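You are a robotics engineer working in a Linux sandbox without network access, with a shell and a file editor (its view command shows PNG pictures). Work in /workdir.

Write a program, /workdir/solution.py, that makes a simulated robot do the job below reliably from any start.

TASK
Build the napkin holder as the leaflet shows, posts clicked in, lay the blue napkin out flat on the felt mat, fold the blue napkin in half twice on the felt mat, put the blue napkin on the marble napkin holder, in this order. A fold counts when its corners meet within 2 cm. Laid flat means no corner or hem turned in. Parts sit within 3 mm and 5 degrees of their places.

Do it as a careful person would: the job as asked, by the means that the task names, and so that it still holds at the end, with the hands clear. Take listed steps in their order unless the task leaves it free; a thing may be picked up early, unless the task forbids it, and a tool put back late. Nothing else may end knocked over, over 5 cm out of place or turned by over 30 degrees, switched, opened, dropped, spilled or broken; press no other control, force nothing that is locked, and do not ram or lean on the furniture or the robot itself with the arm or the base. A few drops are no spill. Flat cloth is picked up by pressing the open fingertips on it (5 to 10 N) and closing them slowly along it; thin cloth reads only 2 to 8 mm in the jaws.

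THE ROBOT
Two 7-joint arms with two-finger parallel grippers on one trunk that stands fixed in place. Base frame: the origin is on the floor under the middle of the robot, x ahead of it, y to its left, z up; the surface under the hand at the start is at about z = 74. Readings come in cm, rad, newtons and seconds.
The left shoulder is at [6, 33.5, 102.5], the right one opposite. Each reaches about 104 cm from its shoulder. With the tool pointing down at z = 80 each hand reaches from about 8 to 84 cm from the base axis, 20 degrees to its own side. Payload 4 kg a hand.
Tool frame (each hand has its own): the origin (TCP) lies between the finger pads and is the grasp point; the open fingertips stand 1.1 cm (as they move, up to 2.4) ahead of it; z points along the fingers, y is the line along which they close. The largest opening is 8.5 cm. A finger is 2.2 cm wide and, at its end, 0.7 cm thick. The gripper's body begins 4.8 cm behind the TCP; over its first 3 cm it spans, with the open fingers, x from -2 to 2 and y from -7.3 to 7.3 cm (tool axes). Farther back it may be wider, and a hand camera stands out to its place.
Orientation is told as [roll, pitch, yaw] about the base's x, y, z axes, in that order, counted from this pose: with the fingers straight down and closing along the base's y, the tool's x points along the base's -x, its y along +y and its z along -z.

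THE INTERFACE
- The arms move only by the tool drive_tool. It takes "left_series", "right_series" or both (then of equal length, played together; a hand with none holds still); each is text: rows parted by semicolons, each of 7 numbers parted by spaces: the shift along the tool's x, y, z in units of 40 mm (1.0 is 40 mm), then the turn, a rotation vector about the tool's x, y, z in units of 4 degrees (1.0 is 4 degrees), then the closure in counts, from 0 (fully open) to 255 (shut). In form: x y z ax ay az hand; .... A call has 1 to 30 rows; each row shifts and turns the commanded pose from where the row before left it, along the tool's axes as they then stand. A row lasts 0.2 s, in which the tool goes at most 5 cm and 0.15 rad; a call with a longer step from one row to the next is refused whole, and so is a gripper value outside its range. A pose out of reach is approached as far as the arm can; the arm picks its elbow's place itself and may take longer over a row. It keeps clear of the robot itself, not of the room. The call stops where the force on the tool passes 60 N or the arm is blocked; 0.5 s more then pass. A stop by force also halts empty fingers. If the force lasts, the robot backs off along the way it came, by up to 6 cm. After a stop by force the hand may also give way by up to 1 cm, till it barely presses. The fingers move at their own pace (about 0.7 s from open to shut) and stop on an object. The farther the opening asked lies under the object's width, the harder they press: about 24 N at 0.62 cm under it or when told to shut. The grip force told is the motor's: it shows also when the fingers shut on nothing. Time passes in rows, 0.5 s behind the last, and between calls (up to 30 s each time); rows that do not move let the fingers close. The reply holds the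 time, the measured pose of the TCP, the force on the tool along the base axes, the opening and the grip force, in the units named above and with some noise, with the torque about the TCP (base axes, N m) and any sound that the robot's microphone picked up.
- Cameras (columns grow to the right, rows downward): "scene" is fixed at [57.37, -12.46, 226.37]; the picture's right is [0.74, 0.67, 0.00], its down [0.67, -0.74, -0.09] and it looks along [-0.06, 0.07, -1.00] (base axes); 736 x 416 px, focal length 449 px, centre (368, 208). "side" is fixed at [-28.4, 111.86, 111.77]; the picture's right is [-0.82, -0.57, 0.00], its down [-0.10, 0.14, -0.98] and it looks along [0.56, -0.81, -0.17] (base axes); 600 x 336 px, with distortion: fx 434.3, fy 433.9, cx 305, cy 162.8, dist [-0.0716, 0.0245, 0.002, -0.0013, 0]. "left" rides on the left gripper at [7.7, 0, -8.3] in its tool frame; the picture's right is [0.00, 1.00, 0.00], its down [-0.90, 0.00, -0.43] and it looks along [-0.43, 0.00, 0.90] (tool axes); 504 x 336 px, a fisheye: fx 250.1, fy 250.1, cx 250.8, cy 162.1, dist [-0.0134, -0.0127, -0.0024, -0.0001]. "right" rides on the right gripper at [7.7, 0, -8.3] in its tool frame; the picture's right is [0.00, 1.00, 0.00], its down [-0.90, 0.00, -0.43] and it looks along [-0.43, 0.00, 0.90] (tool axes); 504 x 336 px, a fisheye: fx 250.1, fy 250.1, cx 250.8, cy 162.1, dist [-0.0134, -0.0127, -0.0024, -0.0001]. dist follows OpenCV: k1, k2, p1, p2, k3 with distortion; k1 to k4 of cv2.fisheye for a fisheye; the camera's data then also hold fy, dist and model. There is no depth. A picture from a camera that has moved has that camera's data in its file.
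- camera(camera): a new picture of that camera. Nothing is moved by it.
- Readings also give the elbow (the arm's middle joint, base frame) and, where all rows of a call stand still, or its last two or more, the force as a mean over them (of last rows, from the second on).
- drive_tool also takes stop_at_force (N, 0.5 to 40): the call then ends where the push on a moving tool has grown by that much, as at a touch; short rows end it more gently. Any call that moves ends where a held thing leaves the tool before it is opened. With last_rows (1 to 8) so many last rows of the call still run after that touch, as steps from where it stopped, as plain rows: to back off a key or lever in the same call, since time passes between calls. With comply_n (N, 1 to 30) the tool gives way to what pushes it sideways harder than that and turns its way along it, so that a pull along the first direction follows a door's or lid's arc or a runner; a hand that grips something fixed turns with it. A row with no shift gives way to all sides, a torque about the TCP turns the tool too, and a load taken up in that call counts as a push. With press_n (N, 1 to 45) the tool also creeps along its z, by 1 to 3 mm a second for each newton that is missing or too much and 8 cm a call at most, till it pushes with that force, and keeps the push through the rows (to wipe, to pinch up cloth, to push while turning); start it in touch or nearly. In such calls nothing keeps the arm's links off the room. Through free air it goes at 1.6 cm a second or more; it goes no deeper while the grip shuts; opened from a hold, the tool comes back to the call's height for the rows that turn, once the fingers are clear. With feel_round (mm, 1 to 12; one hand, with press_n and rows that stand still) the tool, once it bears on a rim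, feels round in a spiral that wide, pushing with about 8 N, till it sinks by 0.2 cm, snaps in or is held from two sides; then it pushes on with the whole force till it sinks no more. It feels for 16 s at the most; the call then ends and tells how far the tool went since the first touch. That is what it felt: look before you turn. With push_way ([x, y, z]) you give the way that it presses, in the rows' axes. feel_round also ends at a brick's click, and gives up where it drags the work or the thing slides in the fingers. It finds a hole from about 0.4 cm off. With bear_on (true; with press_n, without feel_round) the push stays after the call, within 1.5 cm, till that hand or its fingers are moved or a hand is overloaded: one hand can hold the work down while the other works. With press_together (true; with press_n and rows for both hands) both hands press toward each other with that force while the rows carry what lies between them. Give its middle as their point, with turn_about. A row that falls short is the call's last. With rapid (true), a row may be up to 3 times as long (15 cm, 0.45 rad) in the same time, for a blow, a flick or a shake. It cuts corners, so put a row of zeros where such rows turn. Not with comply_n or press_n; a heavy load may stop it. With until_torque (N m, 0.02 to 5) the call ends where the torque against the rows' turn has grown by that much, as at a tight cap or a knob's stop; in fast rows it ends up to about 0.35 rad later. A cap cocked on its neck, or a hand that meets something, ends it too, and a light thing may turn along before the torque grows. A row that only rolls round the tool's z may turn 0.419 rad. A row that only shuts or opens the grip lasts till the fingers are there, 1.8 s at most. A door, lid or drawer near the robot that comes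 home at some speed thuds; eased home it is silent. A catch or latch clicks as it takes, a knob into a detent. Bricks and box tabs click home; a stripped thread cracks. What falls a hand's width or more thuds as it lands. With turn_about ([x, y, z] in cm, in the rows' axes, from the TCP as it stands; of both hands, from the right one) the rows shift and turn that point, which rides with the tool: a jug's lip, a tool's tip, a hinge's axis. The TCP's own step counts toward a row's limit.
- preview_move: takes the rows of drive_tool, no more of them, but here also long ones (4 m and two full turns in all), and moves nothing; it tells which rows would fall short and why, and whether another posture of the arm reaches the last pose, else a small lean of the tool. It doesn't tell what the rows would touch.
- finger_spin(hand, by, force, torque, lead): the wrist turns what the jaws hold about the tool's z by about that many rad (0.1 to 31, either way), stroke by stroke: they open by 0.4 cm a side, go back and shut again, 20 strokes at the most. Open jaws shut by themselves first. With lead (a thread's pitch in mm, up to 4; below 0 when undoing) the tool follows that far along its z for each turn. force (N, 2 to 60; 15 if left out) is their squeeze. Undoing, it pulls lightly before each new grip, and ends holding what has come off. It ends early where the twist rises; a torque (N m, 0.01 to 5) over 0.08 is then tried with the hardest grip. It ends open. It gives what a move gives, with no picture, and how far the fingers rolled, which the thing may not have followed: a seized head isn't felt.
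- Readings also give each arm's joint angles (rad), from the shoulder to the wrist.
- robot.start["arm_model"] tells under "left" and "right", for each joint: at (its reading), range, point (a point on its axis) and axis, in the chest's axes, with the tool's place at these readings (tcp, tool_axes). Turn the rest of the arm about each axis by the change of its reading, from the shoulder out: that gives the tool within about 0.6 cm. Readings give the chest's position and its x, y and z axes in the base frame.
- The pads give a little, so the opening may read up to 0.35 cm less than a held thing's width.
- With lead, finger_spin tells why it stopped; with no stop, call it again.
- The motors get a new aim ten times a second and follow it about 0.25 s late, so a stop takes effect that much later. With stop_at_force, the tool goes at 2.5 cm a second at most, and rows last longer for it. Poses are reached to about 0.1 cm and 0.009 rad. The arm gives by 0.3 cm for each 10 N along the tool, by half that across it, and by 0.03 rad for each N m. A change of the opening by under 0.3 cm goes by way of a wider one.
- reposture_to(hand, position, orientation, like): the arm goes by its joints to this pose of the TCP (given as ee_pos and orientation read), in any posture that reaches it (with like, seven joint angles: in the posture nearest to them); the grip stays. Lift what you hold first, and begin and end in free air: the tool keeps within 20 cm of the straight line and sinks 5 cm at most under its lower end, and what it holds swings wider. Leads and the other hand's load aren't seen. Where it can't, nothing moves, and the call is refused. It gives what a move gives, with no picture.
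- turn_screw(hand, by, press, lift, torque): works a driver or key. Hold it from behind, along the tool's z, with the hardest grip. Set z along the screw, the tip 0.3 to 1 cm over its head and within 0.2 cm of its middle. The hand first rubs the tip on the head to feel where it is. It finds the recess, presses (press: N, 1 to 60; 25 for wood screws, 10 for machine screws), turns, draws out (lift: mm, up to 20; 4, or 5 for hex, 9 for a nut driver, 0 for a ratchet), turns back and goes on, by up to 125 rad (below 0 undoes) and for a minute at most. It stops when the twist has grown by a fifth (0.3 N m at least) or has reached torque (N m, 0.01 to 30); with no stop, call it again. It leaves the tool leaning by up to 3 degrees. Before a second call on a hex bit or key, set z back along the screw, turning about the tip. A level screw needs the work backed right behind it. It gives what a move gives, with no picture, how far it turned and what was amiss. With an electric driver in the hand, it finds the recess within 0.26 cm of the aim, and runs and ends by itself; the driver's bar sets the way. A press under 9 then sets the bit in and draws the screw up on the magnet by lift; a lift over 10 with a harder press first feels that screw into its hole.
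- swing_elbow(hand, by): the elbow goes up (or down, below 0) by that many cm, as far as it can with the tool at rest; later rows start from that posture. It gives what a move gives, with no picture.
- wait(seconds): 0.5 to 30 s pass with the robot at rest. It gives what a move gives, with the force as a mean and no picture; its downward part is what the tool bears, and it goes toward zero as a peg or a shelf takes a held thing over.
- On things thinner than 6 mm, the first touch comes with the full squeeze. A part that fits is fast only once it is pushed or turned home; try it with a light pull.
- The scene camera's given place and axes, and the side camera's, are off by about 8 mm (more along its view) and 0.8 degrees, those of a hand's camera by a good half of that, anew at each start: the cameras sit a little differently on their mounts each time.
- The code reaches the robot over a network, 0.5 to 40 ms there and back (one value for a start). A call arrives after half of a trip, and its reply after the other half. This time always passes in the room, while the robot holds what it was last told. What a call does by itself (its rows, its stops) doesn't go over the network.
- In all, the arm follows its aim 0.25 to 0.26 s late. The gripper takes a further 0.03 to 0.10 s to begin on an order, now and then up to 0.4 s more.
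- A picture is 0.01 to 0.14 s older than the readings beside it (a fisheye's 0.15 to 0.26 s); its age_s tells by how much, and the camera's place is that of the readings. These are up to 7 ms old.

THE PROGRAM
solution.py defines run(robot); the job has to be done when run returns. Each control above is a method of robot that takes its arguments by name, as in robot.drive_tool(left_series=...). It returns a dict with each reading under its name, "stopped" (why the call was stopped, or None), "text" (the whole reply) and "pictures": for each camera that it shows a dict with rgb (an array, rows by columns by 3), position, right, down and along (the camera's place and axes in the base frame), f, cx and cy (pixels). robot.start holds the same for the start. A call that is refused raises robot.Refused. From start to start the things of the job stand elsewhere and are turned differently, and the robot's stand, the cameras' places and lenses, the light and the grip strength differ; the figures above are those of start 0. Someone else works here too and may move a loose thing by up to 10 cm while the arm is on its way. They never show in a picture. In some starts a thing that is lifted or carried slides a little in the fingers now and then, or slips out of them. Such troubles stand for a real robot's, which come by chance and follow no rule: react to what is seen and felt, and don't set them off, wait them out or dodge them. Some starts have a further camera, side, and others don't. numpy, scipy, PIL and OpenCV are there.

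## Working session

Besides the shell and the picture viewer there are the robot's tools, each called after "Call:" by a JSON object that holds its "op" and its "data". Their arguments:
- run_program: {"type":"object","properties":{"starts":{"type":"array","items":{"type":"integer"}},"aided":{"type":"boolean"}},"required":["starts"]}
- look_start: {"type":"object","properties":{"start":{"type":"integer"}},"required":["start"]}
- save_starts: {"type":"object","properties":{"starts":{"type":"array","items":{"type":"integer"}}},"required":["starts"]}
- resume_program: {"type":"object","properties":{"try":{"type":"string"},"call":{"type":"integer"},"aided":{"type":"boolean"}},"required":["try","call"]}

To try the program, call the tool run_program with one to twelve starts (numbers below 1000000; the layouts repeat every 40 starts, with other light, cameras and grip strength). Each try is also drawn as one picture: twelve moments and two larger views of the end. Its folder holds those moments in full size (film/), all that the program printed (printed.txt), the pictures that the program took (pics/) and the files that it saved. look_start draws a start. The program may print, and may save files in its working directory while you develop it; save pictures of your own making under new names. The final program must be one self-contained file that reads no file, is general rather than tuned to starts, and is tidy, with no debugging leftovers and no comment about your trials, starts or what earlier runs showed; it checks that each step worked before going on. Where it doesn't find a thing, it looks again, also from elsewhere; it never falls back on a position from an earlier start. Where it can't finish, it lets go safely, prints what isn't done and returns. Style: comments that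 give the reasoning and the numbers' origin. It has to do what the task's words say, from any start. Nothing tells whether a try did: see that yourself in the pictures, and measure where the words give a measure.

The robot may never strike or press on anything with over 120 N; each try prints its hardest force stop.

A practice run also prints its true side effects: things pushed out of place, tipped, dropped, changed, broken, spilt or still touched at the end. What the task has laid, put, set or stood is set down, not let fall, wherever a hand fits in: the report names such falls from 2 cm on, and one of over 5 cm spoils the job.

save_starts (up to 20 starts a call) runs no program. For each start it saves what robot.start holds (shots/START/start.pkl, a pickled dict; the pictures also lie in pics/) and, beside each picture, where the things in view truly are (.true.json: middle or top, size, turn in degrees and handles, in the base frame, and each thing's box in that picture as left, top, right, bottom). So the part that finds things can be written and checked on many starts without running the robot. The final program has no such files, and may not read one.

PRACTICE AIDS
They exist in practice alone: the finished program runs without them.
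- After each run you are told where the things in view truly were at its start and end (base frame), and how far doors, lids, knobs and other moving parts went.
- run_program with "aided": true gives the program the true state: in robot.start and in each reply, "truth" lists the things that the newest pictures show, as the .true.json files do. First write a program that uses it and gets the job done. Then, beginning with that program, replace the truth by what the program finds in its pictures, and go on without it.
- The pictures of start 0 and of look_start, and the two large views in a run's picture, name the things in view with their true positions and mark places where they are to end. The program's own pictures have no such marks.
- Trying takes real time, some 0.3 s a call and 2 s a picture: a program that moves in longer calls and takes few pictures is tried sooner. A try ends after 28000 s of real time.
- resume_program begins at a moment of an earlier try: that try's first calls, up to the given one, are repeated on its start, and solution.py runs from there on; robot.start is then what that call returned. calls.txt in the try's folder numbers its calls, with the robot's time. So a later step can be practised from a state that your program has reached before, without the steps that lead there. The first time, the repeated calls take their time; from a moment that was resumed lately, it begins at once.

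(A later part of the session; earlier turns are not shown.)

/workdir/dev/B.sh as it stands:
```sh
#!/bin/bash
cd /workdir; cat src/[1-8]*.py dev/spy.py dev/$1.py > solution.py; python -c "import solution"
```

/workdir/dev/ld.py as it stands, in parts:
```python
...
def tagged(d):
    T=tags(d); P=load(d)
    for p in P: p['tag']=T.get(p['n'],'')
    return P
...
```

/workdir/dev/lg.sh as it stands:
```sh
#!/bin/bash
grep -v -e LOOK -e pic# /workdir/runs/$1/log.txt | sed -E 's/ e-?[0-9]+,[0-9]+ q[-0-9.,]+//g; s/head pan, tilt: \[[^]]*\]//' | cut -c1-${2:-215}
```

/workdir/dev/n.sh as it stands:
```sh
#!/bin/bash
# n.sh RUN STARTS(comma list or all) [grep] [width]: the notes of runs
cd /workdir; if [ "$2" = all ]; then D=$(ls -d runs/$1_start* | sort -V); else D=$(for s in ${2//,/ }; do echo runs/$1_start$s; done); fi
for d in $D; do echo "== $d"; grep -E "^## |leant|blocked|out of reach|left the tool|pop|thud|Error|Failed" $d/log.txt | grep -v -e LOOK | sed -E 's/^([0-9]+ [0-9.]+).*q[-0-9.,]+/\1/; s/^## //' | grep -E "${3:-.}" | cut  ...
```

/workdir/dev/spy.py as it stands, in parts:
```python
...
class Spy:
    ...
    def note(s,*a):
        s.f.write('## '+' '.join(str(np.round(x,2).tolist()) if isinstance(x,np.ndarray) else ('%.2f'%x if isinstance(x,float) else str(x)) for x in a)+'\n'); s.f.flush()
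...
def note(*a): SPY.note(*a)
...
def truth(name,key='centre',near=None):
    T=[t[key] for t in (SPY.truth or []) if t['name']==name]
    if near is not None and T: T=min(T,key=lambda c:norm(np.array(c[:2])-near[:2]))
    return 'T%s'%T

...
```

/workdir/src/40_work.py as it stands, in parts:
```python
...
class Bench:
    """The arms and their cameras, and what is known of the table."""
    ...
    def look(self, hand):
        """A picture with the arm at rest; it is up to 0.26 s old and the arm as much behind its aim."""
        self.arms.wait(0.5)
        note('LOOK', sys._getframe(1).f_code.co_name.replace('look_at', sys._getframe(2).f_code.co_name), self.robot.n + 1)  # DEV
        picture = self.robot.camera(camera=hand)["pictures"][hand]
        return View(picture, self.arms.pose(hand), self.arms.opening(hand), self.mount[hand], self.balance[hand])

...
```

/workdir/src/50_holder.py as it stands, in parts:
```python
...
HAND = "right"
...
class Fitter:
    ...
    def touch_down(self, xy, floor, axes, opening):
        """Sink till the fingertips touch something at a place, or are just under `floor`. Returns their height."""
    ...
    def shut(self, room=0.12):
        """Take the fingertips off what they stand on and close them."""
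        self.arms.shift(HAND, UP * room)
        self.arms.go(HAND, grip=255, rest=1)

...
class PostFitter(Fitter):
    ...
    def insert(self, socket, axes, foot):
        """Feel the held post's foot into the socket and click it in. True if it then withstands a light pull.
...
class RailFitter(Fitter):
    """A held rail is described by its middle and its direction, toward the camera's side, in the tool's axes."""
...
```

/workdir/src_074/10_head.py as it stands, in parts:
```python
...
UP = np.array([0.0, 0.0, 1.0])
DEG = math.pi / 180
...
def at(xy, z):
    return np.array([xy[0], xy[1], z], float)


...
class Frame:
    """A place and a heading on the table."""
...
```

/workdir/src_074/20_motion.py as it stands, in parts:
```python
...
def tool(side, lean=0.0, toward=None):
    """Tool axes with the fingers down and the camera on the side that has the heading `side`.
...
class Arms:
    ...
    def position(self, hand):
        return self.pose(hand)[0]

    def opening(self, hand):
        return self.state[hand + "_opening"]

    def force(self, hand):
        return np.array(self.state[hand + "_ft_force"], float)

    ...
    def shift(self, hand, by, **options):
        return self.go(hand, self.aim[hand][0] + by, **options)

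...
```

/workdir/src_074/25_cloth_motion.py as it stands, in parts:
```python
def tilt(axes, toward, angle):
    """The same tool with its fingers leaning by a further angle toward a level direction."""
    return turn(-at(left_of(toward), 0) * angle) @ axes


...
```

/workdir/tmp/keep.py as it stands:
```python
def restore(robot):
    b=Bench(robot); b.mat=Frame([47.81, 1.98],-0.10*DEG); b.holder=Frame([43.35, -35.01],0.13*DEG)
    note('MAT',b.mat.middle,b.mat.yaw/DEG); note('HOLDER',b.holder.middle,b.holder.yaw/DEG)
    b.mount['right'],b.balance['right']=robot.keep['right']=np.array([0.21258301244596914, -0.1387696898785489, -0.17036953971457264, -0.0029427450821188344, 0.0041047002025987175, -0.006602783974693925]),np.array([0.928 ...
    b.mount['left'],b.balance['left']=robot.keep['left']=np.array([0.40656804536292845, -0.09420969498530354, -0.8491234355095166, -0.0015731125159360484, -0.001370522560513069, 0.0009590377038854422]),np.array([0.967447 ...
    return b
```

Call:
{"op": "run_program", "data": {"starts": [13,14,15,16,17,18,19,20,22,23], "aided": true}}

```text
start 13: the program ran to its end; ended at 748 s after 533 calls; force stops 0; side effects: none; picture: runs/076_start13/film.png
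truly, at the start (base frame, cm): brass rail middle [63.2, -19.0, 75.0], turned -12.0 degrees; brass rail middle [60.0, -27.9, 75.0], turned -168.0 degrees; brass post middle [72.1, -37.5, 78.3], turned 94.0 degrees; brass post middle [72.4, -43.0, 78.3], turned 94.0 degrees; brass post middle [72.8, -48.5, 78.3], turned 94.0 degrees; brass post middle [73.1, -54.0, 78.3], turned 94.0 degrees; blue napkin middle [60.3, 20.6, 76.1], its own corners [[52.2, 19.8, 74.3], [62.4, 10.1, 74.2], [63.7, 29.8, 75.2], [56.5, 33.0, 74.1]], 19% lying open; felt mat top [57.8, -13.0, 74.5], turned -90.0 degrees; marble napkin holder top [53.5, -50.0, 75.5], turned -90.0 degrees; napkin holder middle [53.5, -50.0, 75.4], turned -90.0 degrees
truly, at the end (base frame, cm): brass rail middle [53.6, -61.7, 82.3], turned 0.0 degrees; brass rail middle [53.5, -38.3, 82.3], turned -180.0 degrees; brass post middle [41.8, -61.7, 79.5], turned 29.0 degrees; brass post middle [41.8, -38.3, 79.5], turned 28.0 degrees; brass post middle [65.2, -38.3, 79.5], turned 93.0 degrees; brass post middle [65.2, -61.7, 79.5], turned 51.0 degrees; blue napkin middle [60.3, 20.6, 76.1], its own corners [[52.2, 19.8, 74.3], [62.4, 10.1, 74.2], [63.7, 29.8, 75.2], [56.5, 33.0, 74.1]], 19% lying open; felt mat top [57.8, -13.0, 74.5], turned -90.0 degrees; marble napkin holder top [53.5, -50.0, 75.5], turned -90.0 degrees; napkin holder middle [53.5, -50.0, 75.4], turned -90.0 degrees; post block middle [72.8, -46.3, 74.8], turned 4.0 degrees; brass band middle [56.0, 59.0, 74.6], turned -90.0 degrees; ring burr middle [55.0, 68.0, 74.7], turned -90.0 degrees; napkin holder leaflet middle [88.8, -45.2, 87.3], turned -89.0 degrees; short barrel middle [67.0, 59.0, 75.4], turned -90.0 degrees
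clock 748.1

start 14: the program ran to its end; ended at 357 s after 277 calls; force stops 0; side effects: none; picture: runs/076_start14/film.png
truly, at the start (base frame, cm): brass rail middle [54.2, -16.3, 75.0], turned -180.0 degrees; brass rail middle [53.5, -25.3, 75.0], turned -177.0 degrees; brass post middle [70.0, -32.2, 78.3], turned 85.0 degrees; brass post middle [69.4, -37.7, 78.3], turned 85.0 degrees; brass post middle [68.9, -43.2, 78.3], turned 85.0 degrees; brass post middle [68.4, -48.6, 78.3], turned 85.0 degrees; blue napkin middle [49.6, 28.5, 76.1], its own corners [[41.6, 30.9, 74.1], [46.2, 17.7, 75.1], [57.8, 34.0, 74.6], [52.5, 41.1, 74.1]], 20% lying open; felt mat top [52.8, -8.0, 74.5], turned -90.0 degrees; marble napkin holder top [48.5, -45.0, 75.5], turned -90.0 degrees; napkin holder middle [48.5, -45.0, 75.4], turned -90.0 degrees; post block middle [69.2, -40.4, 74.8], turned -5.0 degrees
truly, at the end (base frame, cm): brass rail middle [48.5, -33.3, 82.3], turned -180.0 degrees; brass rail middle [48.4, -56.7, 82.3], turned -180.0 degrees; brass post middle [36.8, -56.7, 79.5], turned 19.0 degrees; brass post middle [36.8, -33.3, 79.5], turned 17.0 degrees; brass post middle [60.2, -33.3, 79.5], turned 77.0 degrees; brass post middle [60.2, -56.7, 79.5], turned 83.0 degrees; blue napkin middle [49.6, 28.5, 76.1], its own corners [[41.6, 30.9, 74.1], [46.2, 17.7, 75.1], [57.8, 34.0, 74.6], [52.5, 41.1, 74.1]], 20% lying open; felt mat top [52.8, -8.0, 74.5], turned -90.0 degrees; marble napkin holder top [48.5, -45.0, 75.5], turned -90.0 degrees; napkin holder middle [48.5, -45.0, 75.4], turned -90.0 degrees; post block middle [69.1, -40.5, 74.8], turned -6.0 degrees; brass band middle [51.0, 64.0, 74.6], turned -90.0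 degrees; short barrel middle [62.0, 64.0, 75.4], turned -90.0 degrees; napkin holder leaflet middle [84.5, -38.4, 87.3], turned -89.0 degrees; ring burr middle [50.0, 73.0, 74.7], turned -90.0 degrees
clock 356.8

start 15: the program ran to its end; ended at 1101 s after 784 calls; force stops 0; side effects: none; picture: runs/076_start15/film.png
truly, at the start (base frame, cm): brass rail middle [50.8, -19.1, 75.0], turned 3.0 degrees; brass rail middle [54.7, -10.0, 75.0], turned 13.0 degrees; brass post middle [70.5, -27.2, 78.3], turned 81.0 degrees; brass post middle [69.7, -32.7, 78.3], turned 81.0 degrees; brass post middle [68.8, -38.1, 78.3], turned 81.0 degrees; brass post middle [68.0, -43.5, 78.3], turned 81.0 degrees; blue napkin middle [57.6, 32.2, 76.0], its own corners [[50.0, 33.7, 75.5], [54.3, 21.9, 74.2], [57.6, 33.1, 79.1], [58.6, 44.2, 74.3]], 20% lying open; felt mat top [52.8, -3.0, 74.5], turned -90.0 degrees; marble napkin holder top [48.5, -40.0, 75.5], turned -90.0 degrees; napkin holder middle [48.5, -40.0, 75.4], turned -90.0 degrees; post block middle [69.3, -35.4, 74.8], turned -9.0 degrees; napkin holder leaflet middle [84.4, -34.7, 87.3], turned -90.0 degrees
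truly, at the end (base frame, cm): brass rail middle [48.6, -51.7, 82.3], turned 0.0 degrees; brass rail middle [49.9, -25.3, 74.5], turned 0.0 degrees; brass post middle [36.8, -28.3, 79.5], turned 14.0 degrees; brass post middle [60.2, -28.3, 79.5], turned 77.0 degrees; brass post middle [36.8, -51.7, 79.5], turned 16.0 degrees; brass post middle [60.2, -51.7, 79.5], turned 81.0 degrees; blue napkin middle [57.6, 32.2, 76.0], its own corners [[50.0, 33.7, 75.5], [54.3, 21.9, 74.2], [57.6, 33.1, 79.1], [58.6, 44.2, 74.3]], 20% lying open; felt mat top [52.8, -3.0, 74.5], turned -90.0 degrees; marble napkin holder top [48.5, -40.0, 75.5], turned -90.0 degrees; napkin holder middle [48.5, -40.0, 75.4], turned -90.0 degrees; post block middle [69.4, -35.2, 74.8], turned -9.0 degrees; napkin holder leaflet middle [84.4, -34.7, 87.3], turned -90.0 degrees; brass band middle [51.0, 69.0, 74.6], turned -90.0 degrees
time up

start 16: the program ran to its end; ended at 407 s after 323 calls; force stops 0; side effects: none; picture: runs/076_start16/film.png
truly, at the start (base frame, cm): brass rail middle [51.7, -16.1, 75.0], turned 14.0 degrees; brass rail middle [54.2, -6.1, 75.0], turned -177.0 degrees; brass post middle [74.0, -34.0, 78.3], turned 81.0 degrees; brass post middle [73.2, -39.5, 78.3], turned 81.0 degrees; brass post middle [72.3, -44.9, 78.3], turned 81.0 degrees; brass post middle [71.5, -50.3, 78.3], turned 81.0 degrees; blue napkin middle [63.2, 32.7, 76.5], its own corners [[54.8, 31.2, 74.1], [63.1, 20.5, 74.1], [61.2, 28.1, 79.1], [65.2, 46.5, 74.1]], 19% lying open; felt mat top [57.8, -3.0, 74.5], turned -90.0 degrees; marble napkin holder top [53.5, -40.0, 75.5], turned -90.0 degrees; napkin holder middle [53.5, -40.0, 75.4], turned -90.0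 degrees; post block middle [72.8, -42.2, 74.8], turned -9.0 degrees
truly, at the end (base frame, cm): brass rail middle [53.4, -51.7, 82.3], turned 0.0 degrees; brass rail middle [53.5, -28.3, 82.3], turned 180.0 degrees; brass post middle [41.8, -51.7, 79.5], turned 11.0 degrees; brass post middle [41.8, -28.3, 79.5], turned 17.0 degrees; brass post middle [65.2, -28.3, 79.5], turned 81.0 degrees; brass post middle [65.2, -51.7, 79.5], turned 81.0 degrees; blue napkin middle [63.2, 32.7, 76.5], its own corners [[54.8, 31.2, 74.1], [63.1, 20.5, 74.1], [61.2, 28.1, 79.1], [65.2, 46.5, 74.1]], 19% lying open; felt mat top [57.8, -3.0, 74.5], turned -90.0 degrees; marble napkin holder top [53.5, -40.0, 75.5], turned -90.0 degrees; napkin holder middle [53.5, -40.0, 75.4], turned -90.0 degrees; post block middle [72.8, -42.1, 74.8], turned -9.0 degrees; napkin holder leaflet middle [89.0, -35.2, 87.3], turned -89.0 degrees; brass band middle [56.0, 69.0, 74.6], turned -90.0 degrees
clock 406.8

start 17: the program ran to its end; ended at 584 s after 418 calls; force stops 0; side effects: none; picture: runs/076_start17/film.png
truly, at the start (base frame, cm): brass rail middle [59.5, -26.3, 75.0], turned 4.0 degrees; brass rail middle [59.3, -10.6, 75.0], turned 57.0 degrees; brass post middle [75.8, -41.8, 78.3], turned 100.0 degrees; brass post middle [76.8, -47.3, 78.3], turned 100.0 degrees; brass post middle [77.7, -52.7, 78.3], turned 100.0 degrees; brass post middle [78.6, -58.1, 78.3], turned 100.0 degrees; blue napkin middle [69.3, 23.6, 76.4], its own corners [[63.0, 25.0, 74.1], [69.6, 13.1, 74.3], [65.1, 26.5, 78.8], [68.6, 37.8, 74.1]], 17% lying open; felt mat top [62.8, -13.0, 74.5], turned -90.0 degrees; marble napkin holder top [58.5, -50.0, 75.5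], turned -90.0 degrees; napkin holder middle [58.5, -50.0, 75.4], turned -90.0 degrees
truly, at the end (base frame, cm): brass rail middle [58.5, -61.7, 82.3], turned 0.0 degrees; brass rail middle [58.6, -38.3, 82.3], turned 0.0 degrees; brass post middle [46.8, -61.7, 79.5], turned 41.0 degrees; brass post middle [46.8, -38.3, 79.5], turned 49.0 degrees; brass post middle [70.2, -38.3, 79.5], turned 100.0 degrees; brass post middle [70.2, -61.7, 79.5], turned 101.0 degrees; blue napkin middle [69.3, 23.6, 76.4], its own corners [[63.0, 25.0, 74.1], [69.6, 13.1, 74.3], [65.1, 26.5, 78.8], [68.6, 37.8, 74.1]], 17% lying open; felt mat top [62.8, -13.0, 74.5], turned -90.0 degrees; marble napkin holder top [58.5, -50.0, 75.5], turned -90.0 degrees; napkin holder middle [58.5, -50.0, 75.4], turned -90.0 degrees; post block middle [77.1, -50.0, 74.8], turned 10.0 degrees; brass band middle [61.0, 59.0, 74.6], turned -90.0 degrees; napkin holder leaflet middle [94.2, -46.2, 87.3], turned -87.0 degrees
clock 583.5

start 18: the program ran to its end; ended at 559 s after 415 calls; force stops 0; side effects: none; picture: runs/076_start18/film.png
truly, at the start (base frame, cm): brass rail middle [62.5, -22.7, 75.0], turned 4.0 degrees; brass rail middle [57.6, -3.1, 75.0], turned -56.0 degrees; brass post middle [74.6, -36.0, 78.3], turned 78.0 degrees; brass post middle [73.4, -41.3, 78.3], turned 78.0 degrees; brass post middle [72.3, -46.7, 78.3], turned 78.0 degrees; brass post middle [71.2, -52.1, 78.3], turned 78.0 degrees; blue napkin middle [56.4, 28.6, 75.9], its own corners [[49.7, 31.3, 74.5], [53.8, 17.5, 74.2], [59.6, 36.7, 76.5], [55.7, 44.1, 74.4]], 19% lying open; felt mat top [57.8, -8.0, 74.5], turned -90.0 degrees; marble napkin holder top [53.5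, -45.0, 75.5], turned -90.0 degrees; napkin holder middle [53.5, -45.0, 75.4], turned -90.0 degrees; post block middle [72.9, -44.0, 74.8], turned -12.0 degrees; napkin holder leaflet middle [88.5, -36.7, 87.3], turned -91.0 degrees
truly, at the end (base frame, cm): brass rail middle [53.5, -33.3, 82.3], turned 0.0 degrees; brass rail middle [53.6, -56.6, 82.3], turned 0.0 degrees; brass post middle [41.8, -56.7, 79.5], turned 16.0 degrees; brass post middle [41.8, -33.3, 79.5], turned 14.0 degrees; brass post middle [65.2, -33.3, 79.5], turned 79.0 degrees; brass post middle [65.2, -56.7, 79.5], turned 84.0 degrees; blue napkin middle [56.4, 28.6, 75.9], its own corners [[49.7, 31.3, 74.5], [53.8, 17.5, 74.2], [59.6, 36.7, 76.5], [55.7, 44.1, 74.4]], 19% lying open; felt mat top [57.8, -8.0, 74.5], turned -90.0 degrees; marble napkin holder top [53.5, -45.0, 75.5], turned -90.0 degrees; napkin holder middle [53.5, -45.0, 75.4], turned -90.0 degrees; post block middle [73.0, -43.9, 74.8], turned -12.0 degrees; brass band middle [56.0, 64.0, 74.6], turned -90.0 degrees; napkin holder leaflet middle [88.5, -36.7, 87.3], turned -91.0 degrees
clock 559.4

start 19: the program ran to its end; ended at 487 s after 354 calls; force stops 0; side effects: none; picture: runs/076_start19/film.png
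truly, at the start (base frame, cm): brass rail middle [44.0, -11.6, 75.0], turned 77.0 degrees; brass rail middle [62.8, -15.8, 75.0], turned -149.0 degrees; brass post middle [75.3, -33.2, 78.3], turned 84.0 degrees; brass post middle [74.7, -38.7, 78.3], turned 84.0 degrees; brass post middle [74.1, -44.1, 78.3], turned 84.0 degrees; brass post middle [73.6, -49.6, 78.3], turned 84.0 degrees; blue napkin middle [58.8, 27.7, 76.3], its own corners [[51.3, 26.3, 74.1], [60.6, 15.6, 74.2], [58.7, 27.9, 82.4], [55.2, 40.3, 74.1]], 22% lying open; felt mat top [57.8, -8.0, 74.5], turned -90.0 degrees; marble napkin holder top [53.5, -45.0, 75.5], turned -90.0 degrees; napkin holder middle [53.5, -45.0, 75.4], turned -90.0 degrees; post block middle [74.4, -41.4, 74.8], turned -6.0 degrees; napkin holder leaflet middle [89.7, -39.0, 87.3], turned -91.0 degrees
truly, at the end (base frame, cm): brass rail middle [53.5, -56.6, 82.3], turned 0.0 degrees; brass rail middle [53.5, -33.2, 82.3], turned -180.0 degrees; brass post middle [41.8, -56.7, 79.5], turned -1.0 degrees; brass post middle [41.8, -33.3, 79.5], turned 0.0 degrees; brass post middle [65.2, -33.3, 79.5], turned 84.0 degrees; brass post middle [65.2, -56.7, 79.5], turned 84.0 degrees; blue napkin middle [58.8, 27.7, 76.3], its own corners [[51.3, 26.3, 74.1], [60.6, 15.6, 74.2], [58.7, 27.9, 82.4], [55.2, 40.3, 74.1]], 22% lying open; felt mat top [57.8, -8.0, 74.5], turned -90.0 degrees; marble napkin holder top [53.5, -45.0, 75.5], turned -90.0 degrees; napkin holder middle [53.5, -45.0, 75.4], turned -90.0 degrees; post block middle [74.4, -41.4, 74.8], turned -6.0 degrees; brass band middle [56.0, 64.0, 74.6], turned -90.0 degrees; napkin holder leaflet middle [89.7, -39.0, 87.3], turned -91.0 degrees
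clock 486.5

start 20: the program ran to its end; ended at 574 s after 414 calls; force stops 0; side effects: none; picture: runs/076_start20/film.png
truly, at the start (base frame, cm): brass rail middle [56.4, -26.6, 75.0], turned -8.0 degrees; brass rail middle [60.3, -16.5, 75.0], turned -169.0 degrees; brass post middle [76.4, -41.3, 78.3], turned 99.0 degrees; brass post middle [77.3, -46.7, 78.3], turned 99.0 degrees; brass post middle [78.1, -52.1, 78.3], turned 99.0 degrees; brass post middle [79.0, -57.5, 78.3], turned 99.0 degrees; blue napkin middle [60.9, 20.7, 76.1], its own corners [[53.0, 22.3, 74.3], [60.8, 10.5, 74.1], [57.9, 20.0, 80.4], [58.7, 32.2, 74.1]], 17% lying open; felt mat top [62.8, -13.0, 74.5], turned -90.0 degrees; marble napkin holder top [58.5, -50.0, 75.5], turned -90.0 degrees
truly, at the end (base frame, cm): brass rail middle [58.6, -38.3, 82.3], turned 0.0 degrees; brass rail middle [58.5, -61.7, 82.3], turned -180.0 degrees; brass post middle [46.8, -61.7, 79.5], turned 35.0 degrees; brass post middle [46.8, -38.3, 79.5], turned 49.0 degrees; brass post middle [70.2, -38.3, 79.5], turned 100.0 degrees; brass post middle [70.2, -61.7, 79.5], turned 99.0 degrees; blue napkin middle [60.9, 20.7, 76.1], its own corners [[53.0, 22.3, 74.3], [60.8, 10.5, 74.1], [57.9, 20.0, 80.4], [58.7, 32.2, 74.1]], 17% lying open; felt mat top [62.8, -13.0, 74.5], turned -90.0 degrees; marble napkin holder top [58.5, -50.0, 75.5], turned -90.0 degrees; napkin holder middle [58.5, -50.0, 75.4], turned -90.0 degrees; post block middle [77.7, -49.4, 74.8], turned 9.0 degrees; brass band middle [61.0, 59.0, 74.6], turned -90.0 degrees; napkin holder leaflet middle [94.6, -44.1, 87.3], turned -89.0 degrees
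clock 573.7

start 22: the program ran to its end; ended at 413 s after 317 calls; force stops 0; side effects: none; picture: runs/076_start22/film.png
truly, at the start (base frame, cm): brass rail middle [51.5, -5.2, 75.0], turned -1.0 degrees; brass rail middle [47.2, -16.6, 75.0], turned 16.0 degrees; brass post middle [67.2, -27.9, 78.3], turned 93.0 degrees; brass post middle [67.5, -33.4, 78.3], turned 93.0 degrees; brass post middle [67.8, -38.9, 78.3], turned 93.0 degrees; brass post middle [68.1, -44.4, 78.3], turned 93.0 degrees; blue napkin middle [53.9, 32.1, 76.0], its own corners [[45.7, 29.6, 74.1], [57.5, 21.5, 74.4], [50.8, 32.8, 79.2], [46.6, 43.6, 74.1]], 21% lying open; felt mat top [52.8, -3.0, 74.5], turned -90.0 degrees; marble napkin holder top [48.5, -40.0, 75.5], turned -90.0 degrees; napkin holder middle [48.5, -40.0, 75.4], turned -90.0 degrees; post block middle [67.7, -36.1, 74.8], turned 3.0 degrees
truly, at the end (base frame, cm): brass rail middle [48.6, -28.3, 82.3], turned 0.0 degrees; brass rail middle [48.5, -51.7, 82.3], turned 0.0 degrees; brass post middle [36.8, -51.7, 79.5], turned 28.0 degrees; brass post middle [36.8, -28.3, 79.5], turned 23.0 degrees; brass post middle [60.2, -28.3, 79.5], turned 87.0 degrees; brass post middle [60.2, -51.7, 79.5], turned 93.0 degrees; blue napkin middle [53.9, 32.1, 76.0], its own corners [[45.7, 29.6, 74.1], [57.5, 21.5, 74.4], [50.8, 32.8, 79.2], [46.6, 43.6, 74.1]], 21% lying open; felt mat top [52.8, -3.0, 74.5], turned -90.0 degrees; marble napkin holder top [48.5, -40.0, 75.5], turned -90.0 degrees; napkin holder middle [48.5, -40.0, 75.4], turned -90.0 degrees; post block middle [67.6, -36.1, 74.8], turned 3.0 degrees; napkin holder leaflet middle [83.1, -35.8, 87.3], turned -92.0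 degrees; brass band middle [51.0, 69.0, 74.6], turned -90.0 degrees
clock 413.1

start 23: the program ran to its end; ended at 660 s after 488 calls; force stops 0; side effects: none; picture: runs/076_start23/film.png
truly, at the start (base frame, cm): brass rail middle [53.4, -29.2, 75.0], turned 2.0 degrees; brass rail middle [50.4, -11.4, 75.0], turned 161.0 degrees; brass post middle [67.4, -45.4, 78.3], turned 88.0 degrees; brass post middle [67.2, -50.9, 78.3], turned 88.0 degrees; brass post middle [67.0, -56.4, 78.3], turned 88.0 degrees; brass post middle [66.8, -61.9, 78.3], turned 88.0 degrees; blue napkin middle [47.6, 23.3, 76.2], its own corners [[41.5, 24.5, 74.3], [46.8, 13.3, 74.1], [43.5, 20.0, 80.1], [48.4, 37.3, 74.1]], 17% lying open; felt mat top [52.8, -13.0, 74.5], turned -90.0 degrees; marble napkin holder top [48.5, -50.0, 75.5], turned -90.0 degrees; napkin holder middle [48.5, -50.0, 75.4], turned -90.0 degrees; post block middle [67.1, -53.7, 74.8], turned -2.0 degrees; napkin holder leaflet middle [84.3, -44.9, 87.3], turned -91.0 degrees
truly, at the end (base frame, cm): brass rail middle [48.6, -38.3, 82.3], turned 0.0 degrees; brass rail middle [48.5, -61.7, 82.3], turned -180.0 degrees; brass post middle [36.8, -61.7, 79.5], turned 12.0 degrees; brass post middle [36.8, -38.3, 79.5], turned -6.0 degrees; brass post middle [60.2, -38.3, 79.5], turned 87.0 degrees; brass post middle [60.2, -61.7, 79.5], turned -166.0 degrees; blue napkin middle [47.6, 23.3, 76.2], its own corners [[41.5, 24.5, 74.3], [46.8, 13.3, 74.1], [43.5, 20.0, 80.1], [48.4, 37.3, 74.1]], 17% lying open; felt mat top [52.8, -13.0, 74.5], turned -90.0 degrees; marble napkin holder top [48.5, -50.0, 75.5], turned -90.0 degrees; napkin holder middle [48.5, -50.0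, 75.4], turned -90.0 degrees; post block middle [66.9, -53.8, 74.8], turned -2.0 degrees; brass band middle [51.0, 59.0, 74.6], turned -90.0 degrees; ring burr middle [50.0, 68.0, 74.7], turned -90.0 degrees; short barrel middle [62.0, 59.0, 75.4], turned -90.0 degrees; napkin holder leaflet middle [84.3, -44.9, 87.3], turned -91.0 degrees; shaft guide middle [58.0, 68.0, 74.4], turned -90.0 degrees
clock 660.2
```

```bash
cd /workdir; dev/n.sh 076 15 "FORCED|left the|OVER|FALLEN|TOP" 150 | tail -22; n=$(grep -n "FALLEN" runs/076_start15/log.txt | sed -n 2p | cut -d: -f1); sed -n "$((n-9)),$((n+11))p" runs/076_start15/log.txt | grep -v "^[0-9]* pic" | sed -E 's/\| L [^|]*//; s/ e-?[0-9]+,[0-9]+ q[-0-9.,]+//' | cut -c1-190
```

```text
TOP 82.74 T[48.6, -51.7, 82.3]
FALLEN 74.93 [[49.63, -25.17]] T[49.9, -25.3, 74.5]
OVER [([48.4, -51.9, 82.0], [1.0, 0.02, 0.04]), ([50.1, -25.2, 75.1], [1.0, 0.02, -0.08])] T[[48.6, -51.7, 82.3], [49.9, -25.3, 74.5]]
TOP 82.77 T[48.6, -51.7, 82.3]
FALLEN 74.93 [[49.73, -25.18]] T[49.9, -25.3, 74.5]
OVER [([50.8, -51.7, 82.3], [1.0, 0.0, 0.01]), ([50.1, -25.2, 74.9], [1.0, 0.0, -0.03])] T[[48.6, -51.7, 82.3], [49.9, -25.3, 74.5]]
TOP 82.74 T[48.6, -51.7, 82.3]
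FALLEN 74.92 [[49.76, -25.18]] T[49.9, -25.3, 74.5]
OVER [([48.4, -51.9, 81.9], [1.0, 0.02, 0.03]), ([50.1, -25.2, 74.9], [1.0, 0.02, -0.06])] T[[48.6, -51.7, 82.3], [49.9, -25.3, 74.5]]
TOP 82.72 T[48.6, -51.7, 82.3]
FALLEN 74.93 [[49.73, -25.2]] T[49.9, -25.3, 74.5]
OVER [([48.4, -51.7, 82.3], [1.0, 0.02, 0.05]), ([50.4, -25.3, 75.0], [1.0, 0.03, -0.09])] T[[48.6, -51.7, 82.3], [49.9, -25.3, 74.5]]
TOP 82.74 T[48.6, -51.7, 82.3]
FALLEN 74.93 [[49.74, -25.15]] T[49.9, -25.3, 74.5]
OVER [([50.7, -51.7, 82.3], [1.0, 0.0, 0.01]), ([50.2, -25.1, 74.7], [1.0, 0.0, -0.02])] T[[48.6, -51.7, 82.3], [49.9, -25.3, 74.5]]
TOP 82.73 T[48.6, -51.7, 82.3]
FALLEN 74.94 [[49.76, -25.16]] T[49.9, -25.3, 74.5]
OVER [([48.3, -51.9, 82.0], [1.0, 0.03, 0.05]), ([50.0, -25.2, 74.8], [1.0, -0.0, -0.01])] T[[48.6, -51.7, 82.3], [49.9, -25.3, 74.5]]
TOP 82.74 T[48.6, -51.7, 82.3]
FALLEN 74.94 [[49.78, -25.22]] T[49.9, -25.3, 74.5]
OVER [([48.4, -51.9, 81.9], [1.0, 0.02, 0.03]), ([50.1, -25.2, 74.9], [1.0, 0.01, -0.04])] T[[48.6, -51.7, 82.3], [49.9, -25.3, 74.5]]
TOP 82.75 T[48.6, -51.7, 82.3]
338 453.7 (435) drive  | R [50.11, -24.69, 78.41] [0.0, 0.1, -179.4] F[0.3, -0.8, -0.3] o0.01/30 
339 454.4 (436) drive  | R [50.07, -24.72, 78.51] [0.1, 0.0, -179.9] F[-0.9, -0.6, -0.2] o0.01/29 
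340 455.9 (437) drive {'stop_at_force': 3} | R [50.07, -24.83, 77.38] [0.1, 0.0, -179.9] F[-0.4, -0.1, 0.9] o0.01/30 stopped in row 5 (right hand): FORCE
341 457.2 (439) drive {'press_n': 6} | R [49.97, -23.59, 77.01] [0.2, -0.2, -179.8] F[-0.3, -0.2, 0.4] o0.01/30 
342 459.5 (441) drive  | R [50.12, -23.66, 90.03] [0.1, -0.2, -179.8] F[-0.5, -0.8, -0.1] o0.01/30 
343 461.5 (442) drive  | R [49.13, -25.31, 89.98] [0.1, -0.2, -179.8] F[-0.3, -0.4, 0.4] o2.99/0 
344 462.5 (443) wait {'seconds': 0.5} | R [49.13, -25.31, 89.99] [0.1, -0.2, -179.8] F[-0.6, 0.2, 0.8] o2.99/0 
## LOOK take_fallen 345
## FALLEN 74.93 [[49.62, -25.33]] T[49.9, -25.3, 74.5]
346 463.8 (445) drive  | R [50.16, -25.52, 86.84] [0.1, -0.3, -179.8] F[0.8, 0.2, -0.4] o1.80/0 
347 467.8 (447) drive {'stop_at_force': 3} | R [50.08, -25.43, 78.42] [0.1, -0.2, 179.7] F[-0.2, 0.3, -0.1] o1.80/0 
348 468.5 (448) drive  | R [50.08, -25.44, 78.43] [0.1, -0.1, 179.7] F[0.3, -0.2, -0.2] o1.80/0 
349 469.2 (449) drive  | R [50.12, -25.32, 78.44] [0.1, -0.1, 179.7] F[-0.4, -0.5, 0.2] o1.80/0 
350 470.7 (450) drive {'stop_at_force': 3} | R [50.2, -25.35, 77.44] [0.1, -0.2, 179.7] F[-0.7, 1.0, 1.4] o1.80/0 stopped in row 5 (right hand): FORCE
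351 471.4 (451) drive  | R [50.18, -25.36, 77.54] [0.1, -0.1, 179.7] F[1.0, 0.5, 0.1] o1.80/0 
352 472.6 (452) drive  | R [50.19, -25.36, 77.54] [0.1, -0.1, -179.8] F[0.2, -0.9, 0.6] o0.03/30 
353 473.9 (454) drive  | R [50.17, -25.17, 77.54] [-0.3, -0.1, 180.0] F[0.5, 2.5, -1.7] o3.00/0 
354 475.6 (455) drive  | R [50.07, -25.68, 92.04] [-0.1, -0.1, 179.9] F[0.2, -0.7, 0.3] o3.00/0 
355 477.2 (457) drive  | R [33.8, -27.74, 89.88] [-0.2, 0.0, 179.9] F[0.9, 1.0, 0.0] o3.00/0 
356 478.3 (457) wait {'seconds': 0.5} | R [33.84, -27.79, 89.86] [-0.1, -0.1, 179.9] F[0.3, -0.2, -0.6] o3.00/0 
```

```bash
cd /workdir && for s in 13 14 16 17 18 19 20 22 23; do echo -n "$s: "; grep -E "^## (INSERT|ON|LYING|GRIP|FALLEN|OVER|FORCED)|left the tool" runs/076_start$s/log.txt | sed -E 's/.*(left the tool).*/SLIP/; s/^## //; s/INSERT (T|F).*/I\1/; s/^ON True ([-0-9.]+).*/ON\1/; s/^LYING \[\].*/L0/; s/^(LYING|OVER|FALLEN).*/\1/; s/^GRIP \(([0-9]).*/G\1/; s/FORCED DROP at \[[^]]*, ([0-9.]+)\] (.*)/D(\1 \2)/' | tr '\n' ' '; echo; done | cut -c1-400
```

```text
13: IT IT IT D(82.02 [19.53, -3.96]) LYING G0 D(85.5 [3.98, -7.2]) IF L0 IT D(87.18 [8.18, 14.39]) OVER FALLEN D(87.29 [12.59, 27.41]) OVER FALLEN ON0.00 OVER FALLEN OVER ON0.00 
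14: IT D(81.71 [-11.55, 12.0]) IT D(83.11 [7.18, 3.99]) L0 IT IT ON0.02 ON0.02 
16: D(83.11 [11.83, 4.95]) IT IT D(83.15 [6.36, 6.17]) IF IT IT ON0.04 D(87.01 [3.39, 11.48]) OVER FALLEN ON0.01 
17: D(83.1 [-11.83, -11.56]) IF IT D(81.55 [-11.61, 12.06]) IT IT IT ON0.02 OVER D(86.57 [3.51, 11.65]) ON0.94 OVER FALLEN D(86.49 [3.36, 11.5]) OVER FALLEN ON-0.01 
18: D(80.59 [-11.82, -11.81]) IT IT IT D(81.27 [17.75, -6.87]) IT D(86.56 [3.31, -11.57]) ON0.95 OVER FALLEN D(86.5 [3.34, -11.8]) ON0.91 OVER FALLEN ON0.01 ON-0.00 
19: D(81.42 [-11.6, -11.81]) IT D(83.17 [-9.3, 9.07]) IF IT IT IT D(87.15 [3.24, -10.21]) OVER FALLEN D(87.14 [9.15, 17.42]) OVER ON-0.00 ON-0.52 
20: IT D(83.34 [-5.18, 4.88]) IF IT IT IT D(86.57 [3.48, -11.83]) OVER FALLEN D(87.16 [3.45, -10.03]) OVER FALLEN OVER ON0.19 ON0.02 
22: IT D(82.97 [11.75, 4.93]) IT D(83.11 [4.98, 5.11]) IF IT IT D(86.57 [3.04, -11.62]) OVER FALLEN D(85.99 [-0.89, 23.31]) ON-0.01 ON-0.02 
23: IT D(83.14 [-5.02, 5.02]) IF IT IT D(83.06 [14.7, -8.59]) LYING G0 IT D(86.82 [3.42, -11.87]) OVER FALLEN D(88.18 [1.98, -11.77]) OVER FALLEN SLIP ON0.02 OVER ON0.01 
```

```bash
cd /workdir && for s in 13 15 16 17 18 19 20 22 23; do python - <<E
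import re
L=open('runs/076_start$s/log.txt').read().split('\n')
k=0
for i,l in enumerate(L):
    if l.startswith('## FALLEN'):
        k+=1
        if k>3: break
        st=[m for m in L[i:i+9] if 'FORCE' in m or 'stop_at' in m]
        def sh(m): 
            r=re.search(r'R (\[[^]]*\]) \[[^]]*\] F(\[[^]]*\]) o([0-9.]+)',m); return ' '.join(r.groups())
        last=[m for m in L[i:i+9] if re.search(r'o[0-9.]+/(2|3)[0-9]',m)]
        print($s,l[10:70],'|',sh([m for m in st if '/0 ' in m][-1]),'|',sh(last[0]).split()[-1] if last else None)
E
done; grep -o "marble napkin holder top[^;]*" /dev/null; python - <<'E'
import sys; sys.path.insert(0,'/workdir/dev'); import ld
P=[p for p in ld.tagged('/workdir/runs/076_start15') if p['n']==345][0]
import cv2
cv2.imwrite('/workdir/tmp/a.png',cv2.resize(P['rgb'][60:260,150:350,::-1],None,fx=3.5,fy=3.5,interpolation=cv2.INTER_CUBIC))
E
```

```text
13 76.11 [[58.87, -35.11]] T[58.2, -35.4, 74.8] | [58.39, -35.09, 77.42] [0.2, -0.9, 0.4] 1.78 | 0.02
13 75.23 [[58.26, -35.36]] T[58.2, -35.3, 74.8] | [58.47, -35.4, 77.89] [-0.5, 1.2, 0.0] 1.83 | None
13 75.21 [[58.31, -34.9]] T[58.3, -35.1, 74.8] | [58.31, -34.71, 76.91] [0.4, 1.7, 1.2] 1.76 | None
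15 74.92 [[49.7, -25.15]] T[49.9, -25.3, 74.5] | [49.87, -25.17, 77.41] [-0.9, 0.7, 0.4] 1.77 | 0.02
15 74.93 [[49.62, -25.33]] T[49.9, -25.3, 74.5] | [50.2, -25.35, 77.44] [-0.7, 1.0, 1.4] 1.80 | 0.03
15 74.93 [[49.63, -25.17]] T[49.9, -25.3, 74.5] | [50.08, -25.21, 77.45] [-0.3, 0.0, 0.1] 1.79 | 0.01
16 82.73 [[53.25, -28.26]] T[53.4, -28.3, 82.3] | [53.4, -28.12, 83.55] [0.0, 0.8, 0.0] 3.02 | None
17 82.75 [[58.3, -38.33]] T[58.5, -38.3, 82.3] | [58.42, -38.23, 83.64] [0.0, -0.7, 0.6] 3.01 | 0.77
17 82.75 [[53.76, -38.34]] T[58.5, -38.3, 82.3] | [58.3, -38.4, 83.75] [0.0, 0.2, -0.1] 2.97 | 0.80
18 82.75 [[51.21, -56.89]] T[53.5, -56.7, 82.3] | [53.43, -56.82, 83.68] [0.0, 0.4, 0.5] 2.99 | 0.79
18 82.77 [[53.65, -56.78]] T[53.5, -56.7, 82.3] | [53.74, -56.87, 83.74] [-0.6, 0.1, -0.5] 2.99 | None
19 76.53 [[53.11, -52.76]] T[53.4, -52.8, 76.1] | [52.85, -52.77, 77.94] [0.7, -0.1, 0.9] 3.00 | 0.79
20 82.74 [[58.51, -61.58]] T[58.5, -61.6, 82.3] | [60.55, -61.6, 83.65] [0.6, 0.9, 0.3] 2.97 | None
20 76.53 [[58.74, -57.8]] T[58.7, -57.8, 76.1] | [58.54, -57.7, 77.95] [-0.3, 0.3, 0.8] 3.01 | None
22 82.74 [[48.52, -51.84]] T[48.5, -51.7, 82.3] | [50.74, -51.79, 83.61] [0.7, -0.4, -0.6] 2.97 | None
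23 82.74 [[48.4, -61.75]] T[48.6, -61.6, 82.3] | [50.34, -61.72, 83.64] [-0.3, 0.4, 0.2] 3.01 | None
23 82.75 [[45.0, -61.81]] T[48.5, -61.7, 82.3] | [48.21, -61.93, 83.84] [-0.1, -0.2, -0.7] 3.01 | None
```

View /workdir/tmp/a.png

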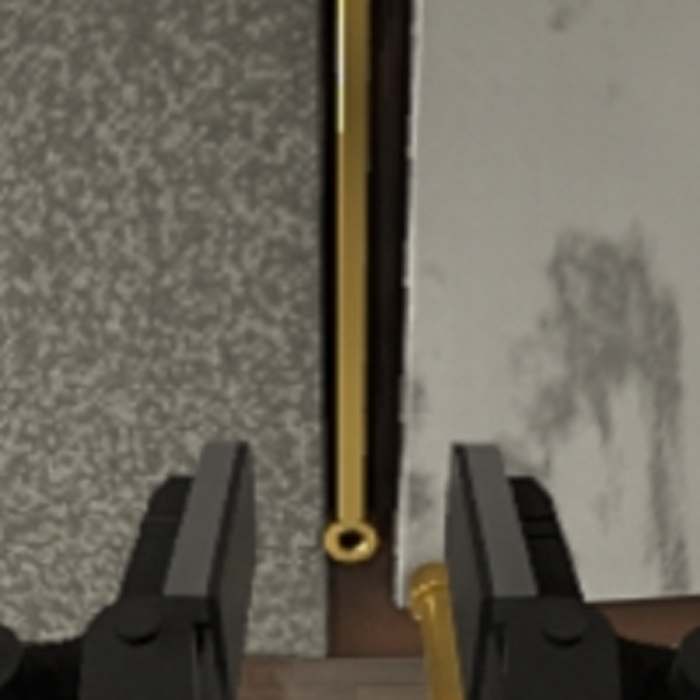

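```bash
cd /workdir && cat dev/R.sh; sed -n 343,346p runs/076_start15/calls.txt | cut -c1-100; cat > dev/m13.py <<'E'

LIMIT=2000
def main(robot):
    b=restore(robot) if 'restore' in globals() else Bench(robot)
    arms=b.arms; b.holder=Frame((48.5,-40.0),0); b.mat=Frame((52.8,-3.0),0)
    F=RailFitter(b); away=np.array([0,1.0]); res=[]
    for roll,op,push in ((0,1.6,8),(4,1.6,8),(7,1.6,8),(4,1.6,15)):
        axes=tilt(tool(0),-away,roll*DEG)
        xy=np.array([50.0,-27.0+1.0+op/2])
        h=F.touch_down(xy,74.2,axes,op); a=arms.position(HAND)
        arms.shift(HAND,at(away*0.6,0),speed=0.5,press_n=push,rest=3)
        note('VAR',roll,push,h,a,arms.position(HAND),arms.position(HAND)[2]-2.45,arms.force(HAND))
        res.append((arms.position(HAND)[2]-2.45,roll,op,push))
        arms.shift(HAND,UP*3,speed=2.5,stop_at_force=10)
    _,roll,op,push=min(res)
    axes=tilt(tool(0),-away,roll*DEG)
    F.touch_down(np.array([50.0,-27.0+1.0+op/2]),74.2,axes,op)
    arms.shift(HAND,at(away*0.6,0),speed=0.5,press_n=push,rest=3)
    F.shut(0.05); note('SHUT',arms.opening(HAND),arms.force(HAND))
    ok=arms.shift(HAND,UP*3,speed=2.5,stop_at_force=15); b.look(HAND); note('LIFT',ok,arms.opening(HAND),truth('brass rail'))
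E
dev/B.sh m13
```

```text
#!/bin/bash
# R.sh RUN MAIN: build for resuming RUN (restores calibration, mat and holder)
cd /workdir; python - "$1" <<'P' > tmp/keep.py
import sys,pickle,re,glob,numpy as np,os
d='runs/'+sys.argv[1]; s=d.split('start')[-1]
k=pickle.load(open(d+'/pics.pkl','rb'))[-1]['keep']
L=open(d+'/log.txt').read()
def fr(n):
    m=re.findall(r'## %s (\[.*?\]) (\S+)'%n,L)[-1]; return 'Frame(%s,%s*DEG)'%m
print('def restore(robot):\n    b=Bench(robot); b.mat=%s; b.holder=%s'%(fr('MAT'),fr('HOLDER')))
print("    note('MAT',b.mat.middle,b.mat.yaw/DEG); note('HOLDER',b.holder.middle,b.holder.yaw/DEG)")
for h in k: print('    b.mount[%r],b.balance[%r]=robot.keep[%r]=np.array(%s),np.array(%s)'%(h,h,h,k[h][0].tolist(),np.array(k[h][1],float).tolist()))
print('    return b')
P
cat src/[1-8]*.py dev/spy.py tmp/keep.py dev/$2.py > solution.py; python -c "import solution"
343 461.5 s drive_tool
344 462.5 s wait
345 462.6 s camera
346 463.8 s drive_tool
```

Call:
{"op": "resume_program", "data": {"try": "076_start15", "call": 345, "aided": true}}

```text
start 15: the program ran to its end; ended at 531 s after 44 calls; force stops 0; side effects: none; picture: runs/077_start15/film.png
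truly, at the start (base frame, cm): brass rail middle [50.8, -19.1, 75.0], turned 3.0 degrees; brass rail middle [54.7, -10.0, 75.0], turned 13.0 degrees; brass post middle [70.5, -27.2, 78.3], turned 81.0 degrees; brass post middle [69.7, -32.7, 78.3], turned 81.0 degrees; brass post middle [68.8, -38.1, 78.3], turned 81.0 degrees; brass post middle [68.0, -43.5, 78.3], turned 81.0 degrees; blue napkin middle [57.6, 32.2, 76.0], its own corners [[50.0, 33.7, 75.5], [54.3, 21.9, 74.2], [57.6, 33.1, 79.1], [58.6, 44.2, 74.3]], 20% lying open; felt mat top [52.8, -3.0, 74.5], turned -90.0 degrees; marble napkin holder top [48.5, -40.0, 75.5], turned -90.0 degrees; napkin holder middle [48.5, -40.0, 75.4], turned -90.0 degrees; post block middle [69.3, -35.4, 74.8], turned -9.0 degrees; napkin holder leaflet middle [84.4, -34.7, 87.3], turned -90.0 degrees
truly, at the end (base frame, cm): brass rail middle [48.6, -51.7, 82.3], turned 0.0 degrees; brass rail middle [49.9, -25.4, 74.5], turned 0.0 degrees; brass post middle [36.8, -28.3, 79.5], turned 14.0 degrees; brass post middle [60.2, -28.3, 79.5], turned 77.0 degrees; brass post middle [36.8, -51.7, 79.5], turned 16.0 degrees; brass post middle [60.2, -51.7, 79.5], turned 81.0 degrees; blue napkin middle [57.6, 32.2, 76.0], its own corners [[50.0, 33.7, 75.5], [54.3, 21.9, 74.2], [57.6, 33.1, 79.1], [58.6, 44.2, 74.3]], 20% lying open; felt mat top [52.8, -3.0, 74.5], turned -90.0 degrees; marble napkin holder top [48.5, -40.0, 75.5], turned -90.0 degrees; napkin holder middle [48.5, -40.0, 75.4], turned -90.0 degrees; post block middle [69.4, -35.2, 74.8], turned -9.0 degrees; napkin holder leaflet middle [84.4, -34.7, 87.3], turned -90.0 degrees; brass band middle [51.0, 69.0, 74.6], turned -90.0 degrees
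```

```bash
cd /workdir; dev/n.sh 077 15 "VAR|SHUT|LIFT" 170; grep press_n runs/077_start15/log.txt | sed -E 's/ e-?[0-9]+,[0-9]+ q[-0-9.,]+//' | cut -c1-170
```

```text
== runs/077_start15
VAR 0 8 74.96 [50.04, -25.16, 77.41] [50.07, -24.77, 77.37] 74.92 [-1.9, -2.3, 8.2]
VAR 4 8 74.84 [50.03, -24.98, 77.28] [50.1, -24.64, 77.28] 74.83 [-2.1, -5.1, 8.0]
VAR 7 8 74.73 [50.0, -24.9, 77.16] [49.99, -24.64, 77.06] 74.61 [-1.3, -4.7, 6.4]
VAR 4 15 74.84 [49.95, -24.97, 77.28] [49.99, -24.69, 77.12] 74.67 [-2.4, -5.2, 14.7]
SHUT 0.00 [-0.3, 0.0, 1.1]
LIFT True 0.00 T[[48.6, -51.7, 82.3], [49.9, -25.4, 74.5]]
8 474.3 (15) drive {'press_n': 8} | R [50.07, -24.77, 77.37] [0.3, 0.1, 179.9] F[-1.9, -2.3, 8.2] o1.63/2 
14 486.1 (30) drive {'press_n': 8} | R [50.1, -24.64, 77.28] [4.2, 0.0, -179.9] F[-2.1, -5.1, 8.0] o1.67/3 
23 499.9 (39) drive {'press_n': 8} | R [49.99, -24.64, 77.06] [7.1, 0.0, 179.8] F[-1.3, -4.7, 6.4] o1.66/2 
32 513.6 (48) drive {'press_n': 15} | R [49.99, -24.69, 77.12] [4.5, 0.2, 179.9] F[-2.4, -5.2, 14.7] o1.67/3 
39 526.0 (57) drive {'press_n': 8} | R [50.04, -24.64, 77.03] [7.1, 0.0, 179.9] F[-2.6, -5.1, 9.3] o1.66/2 
```

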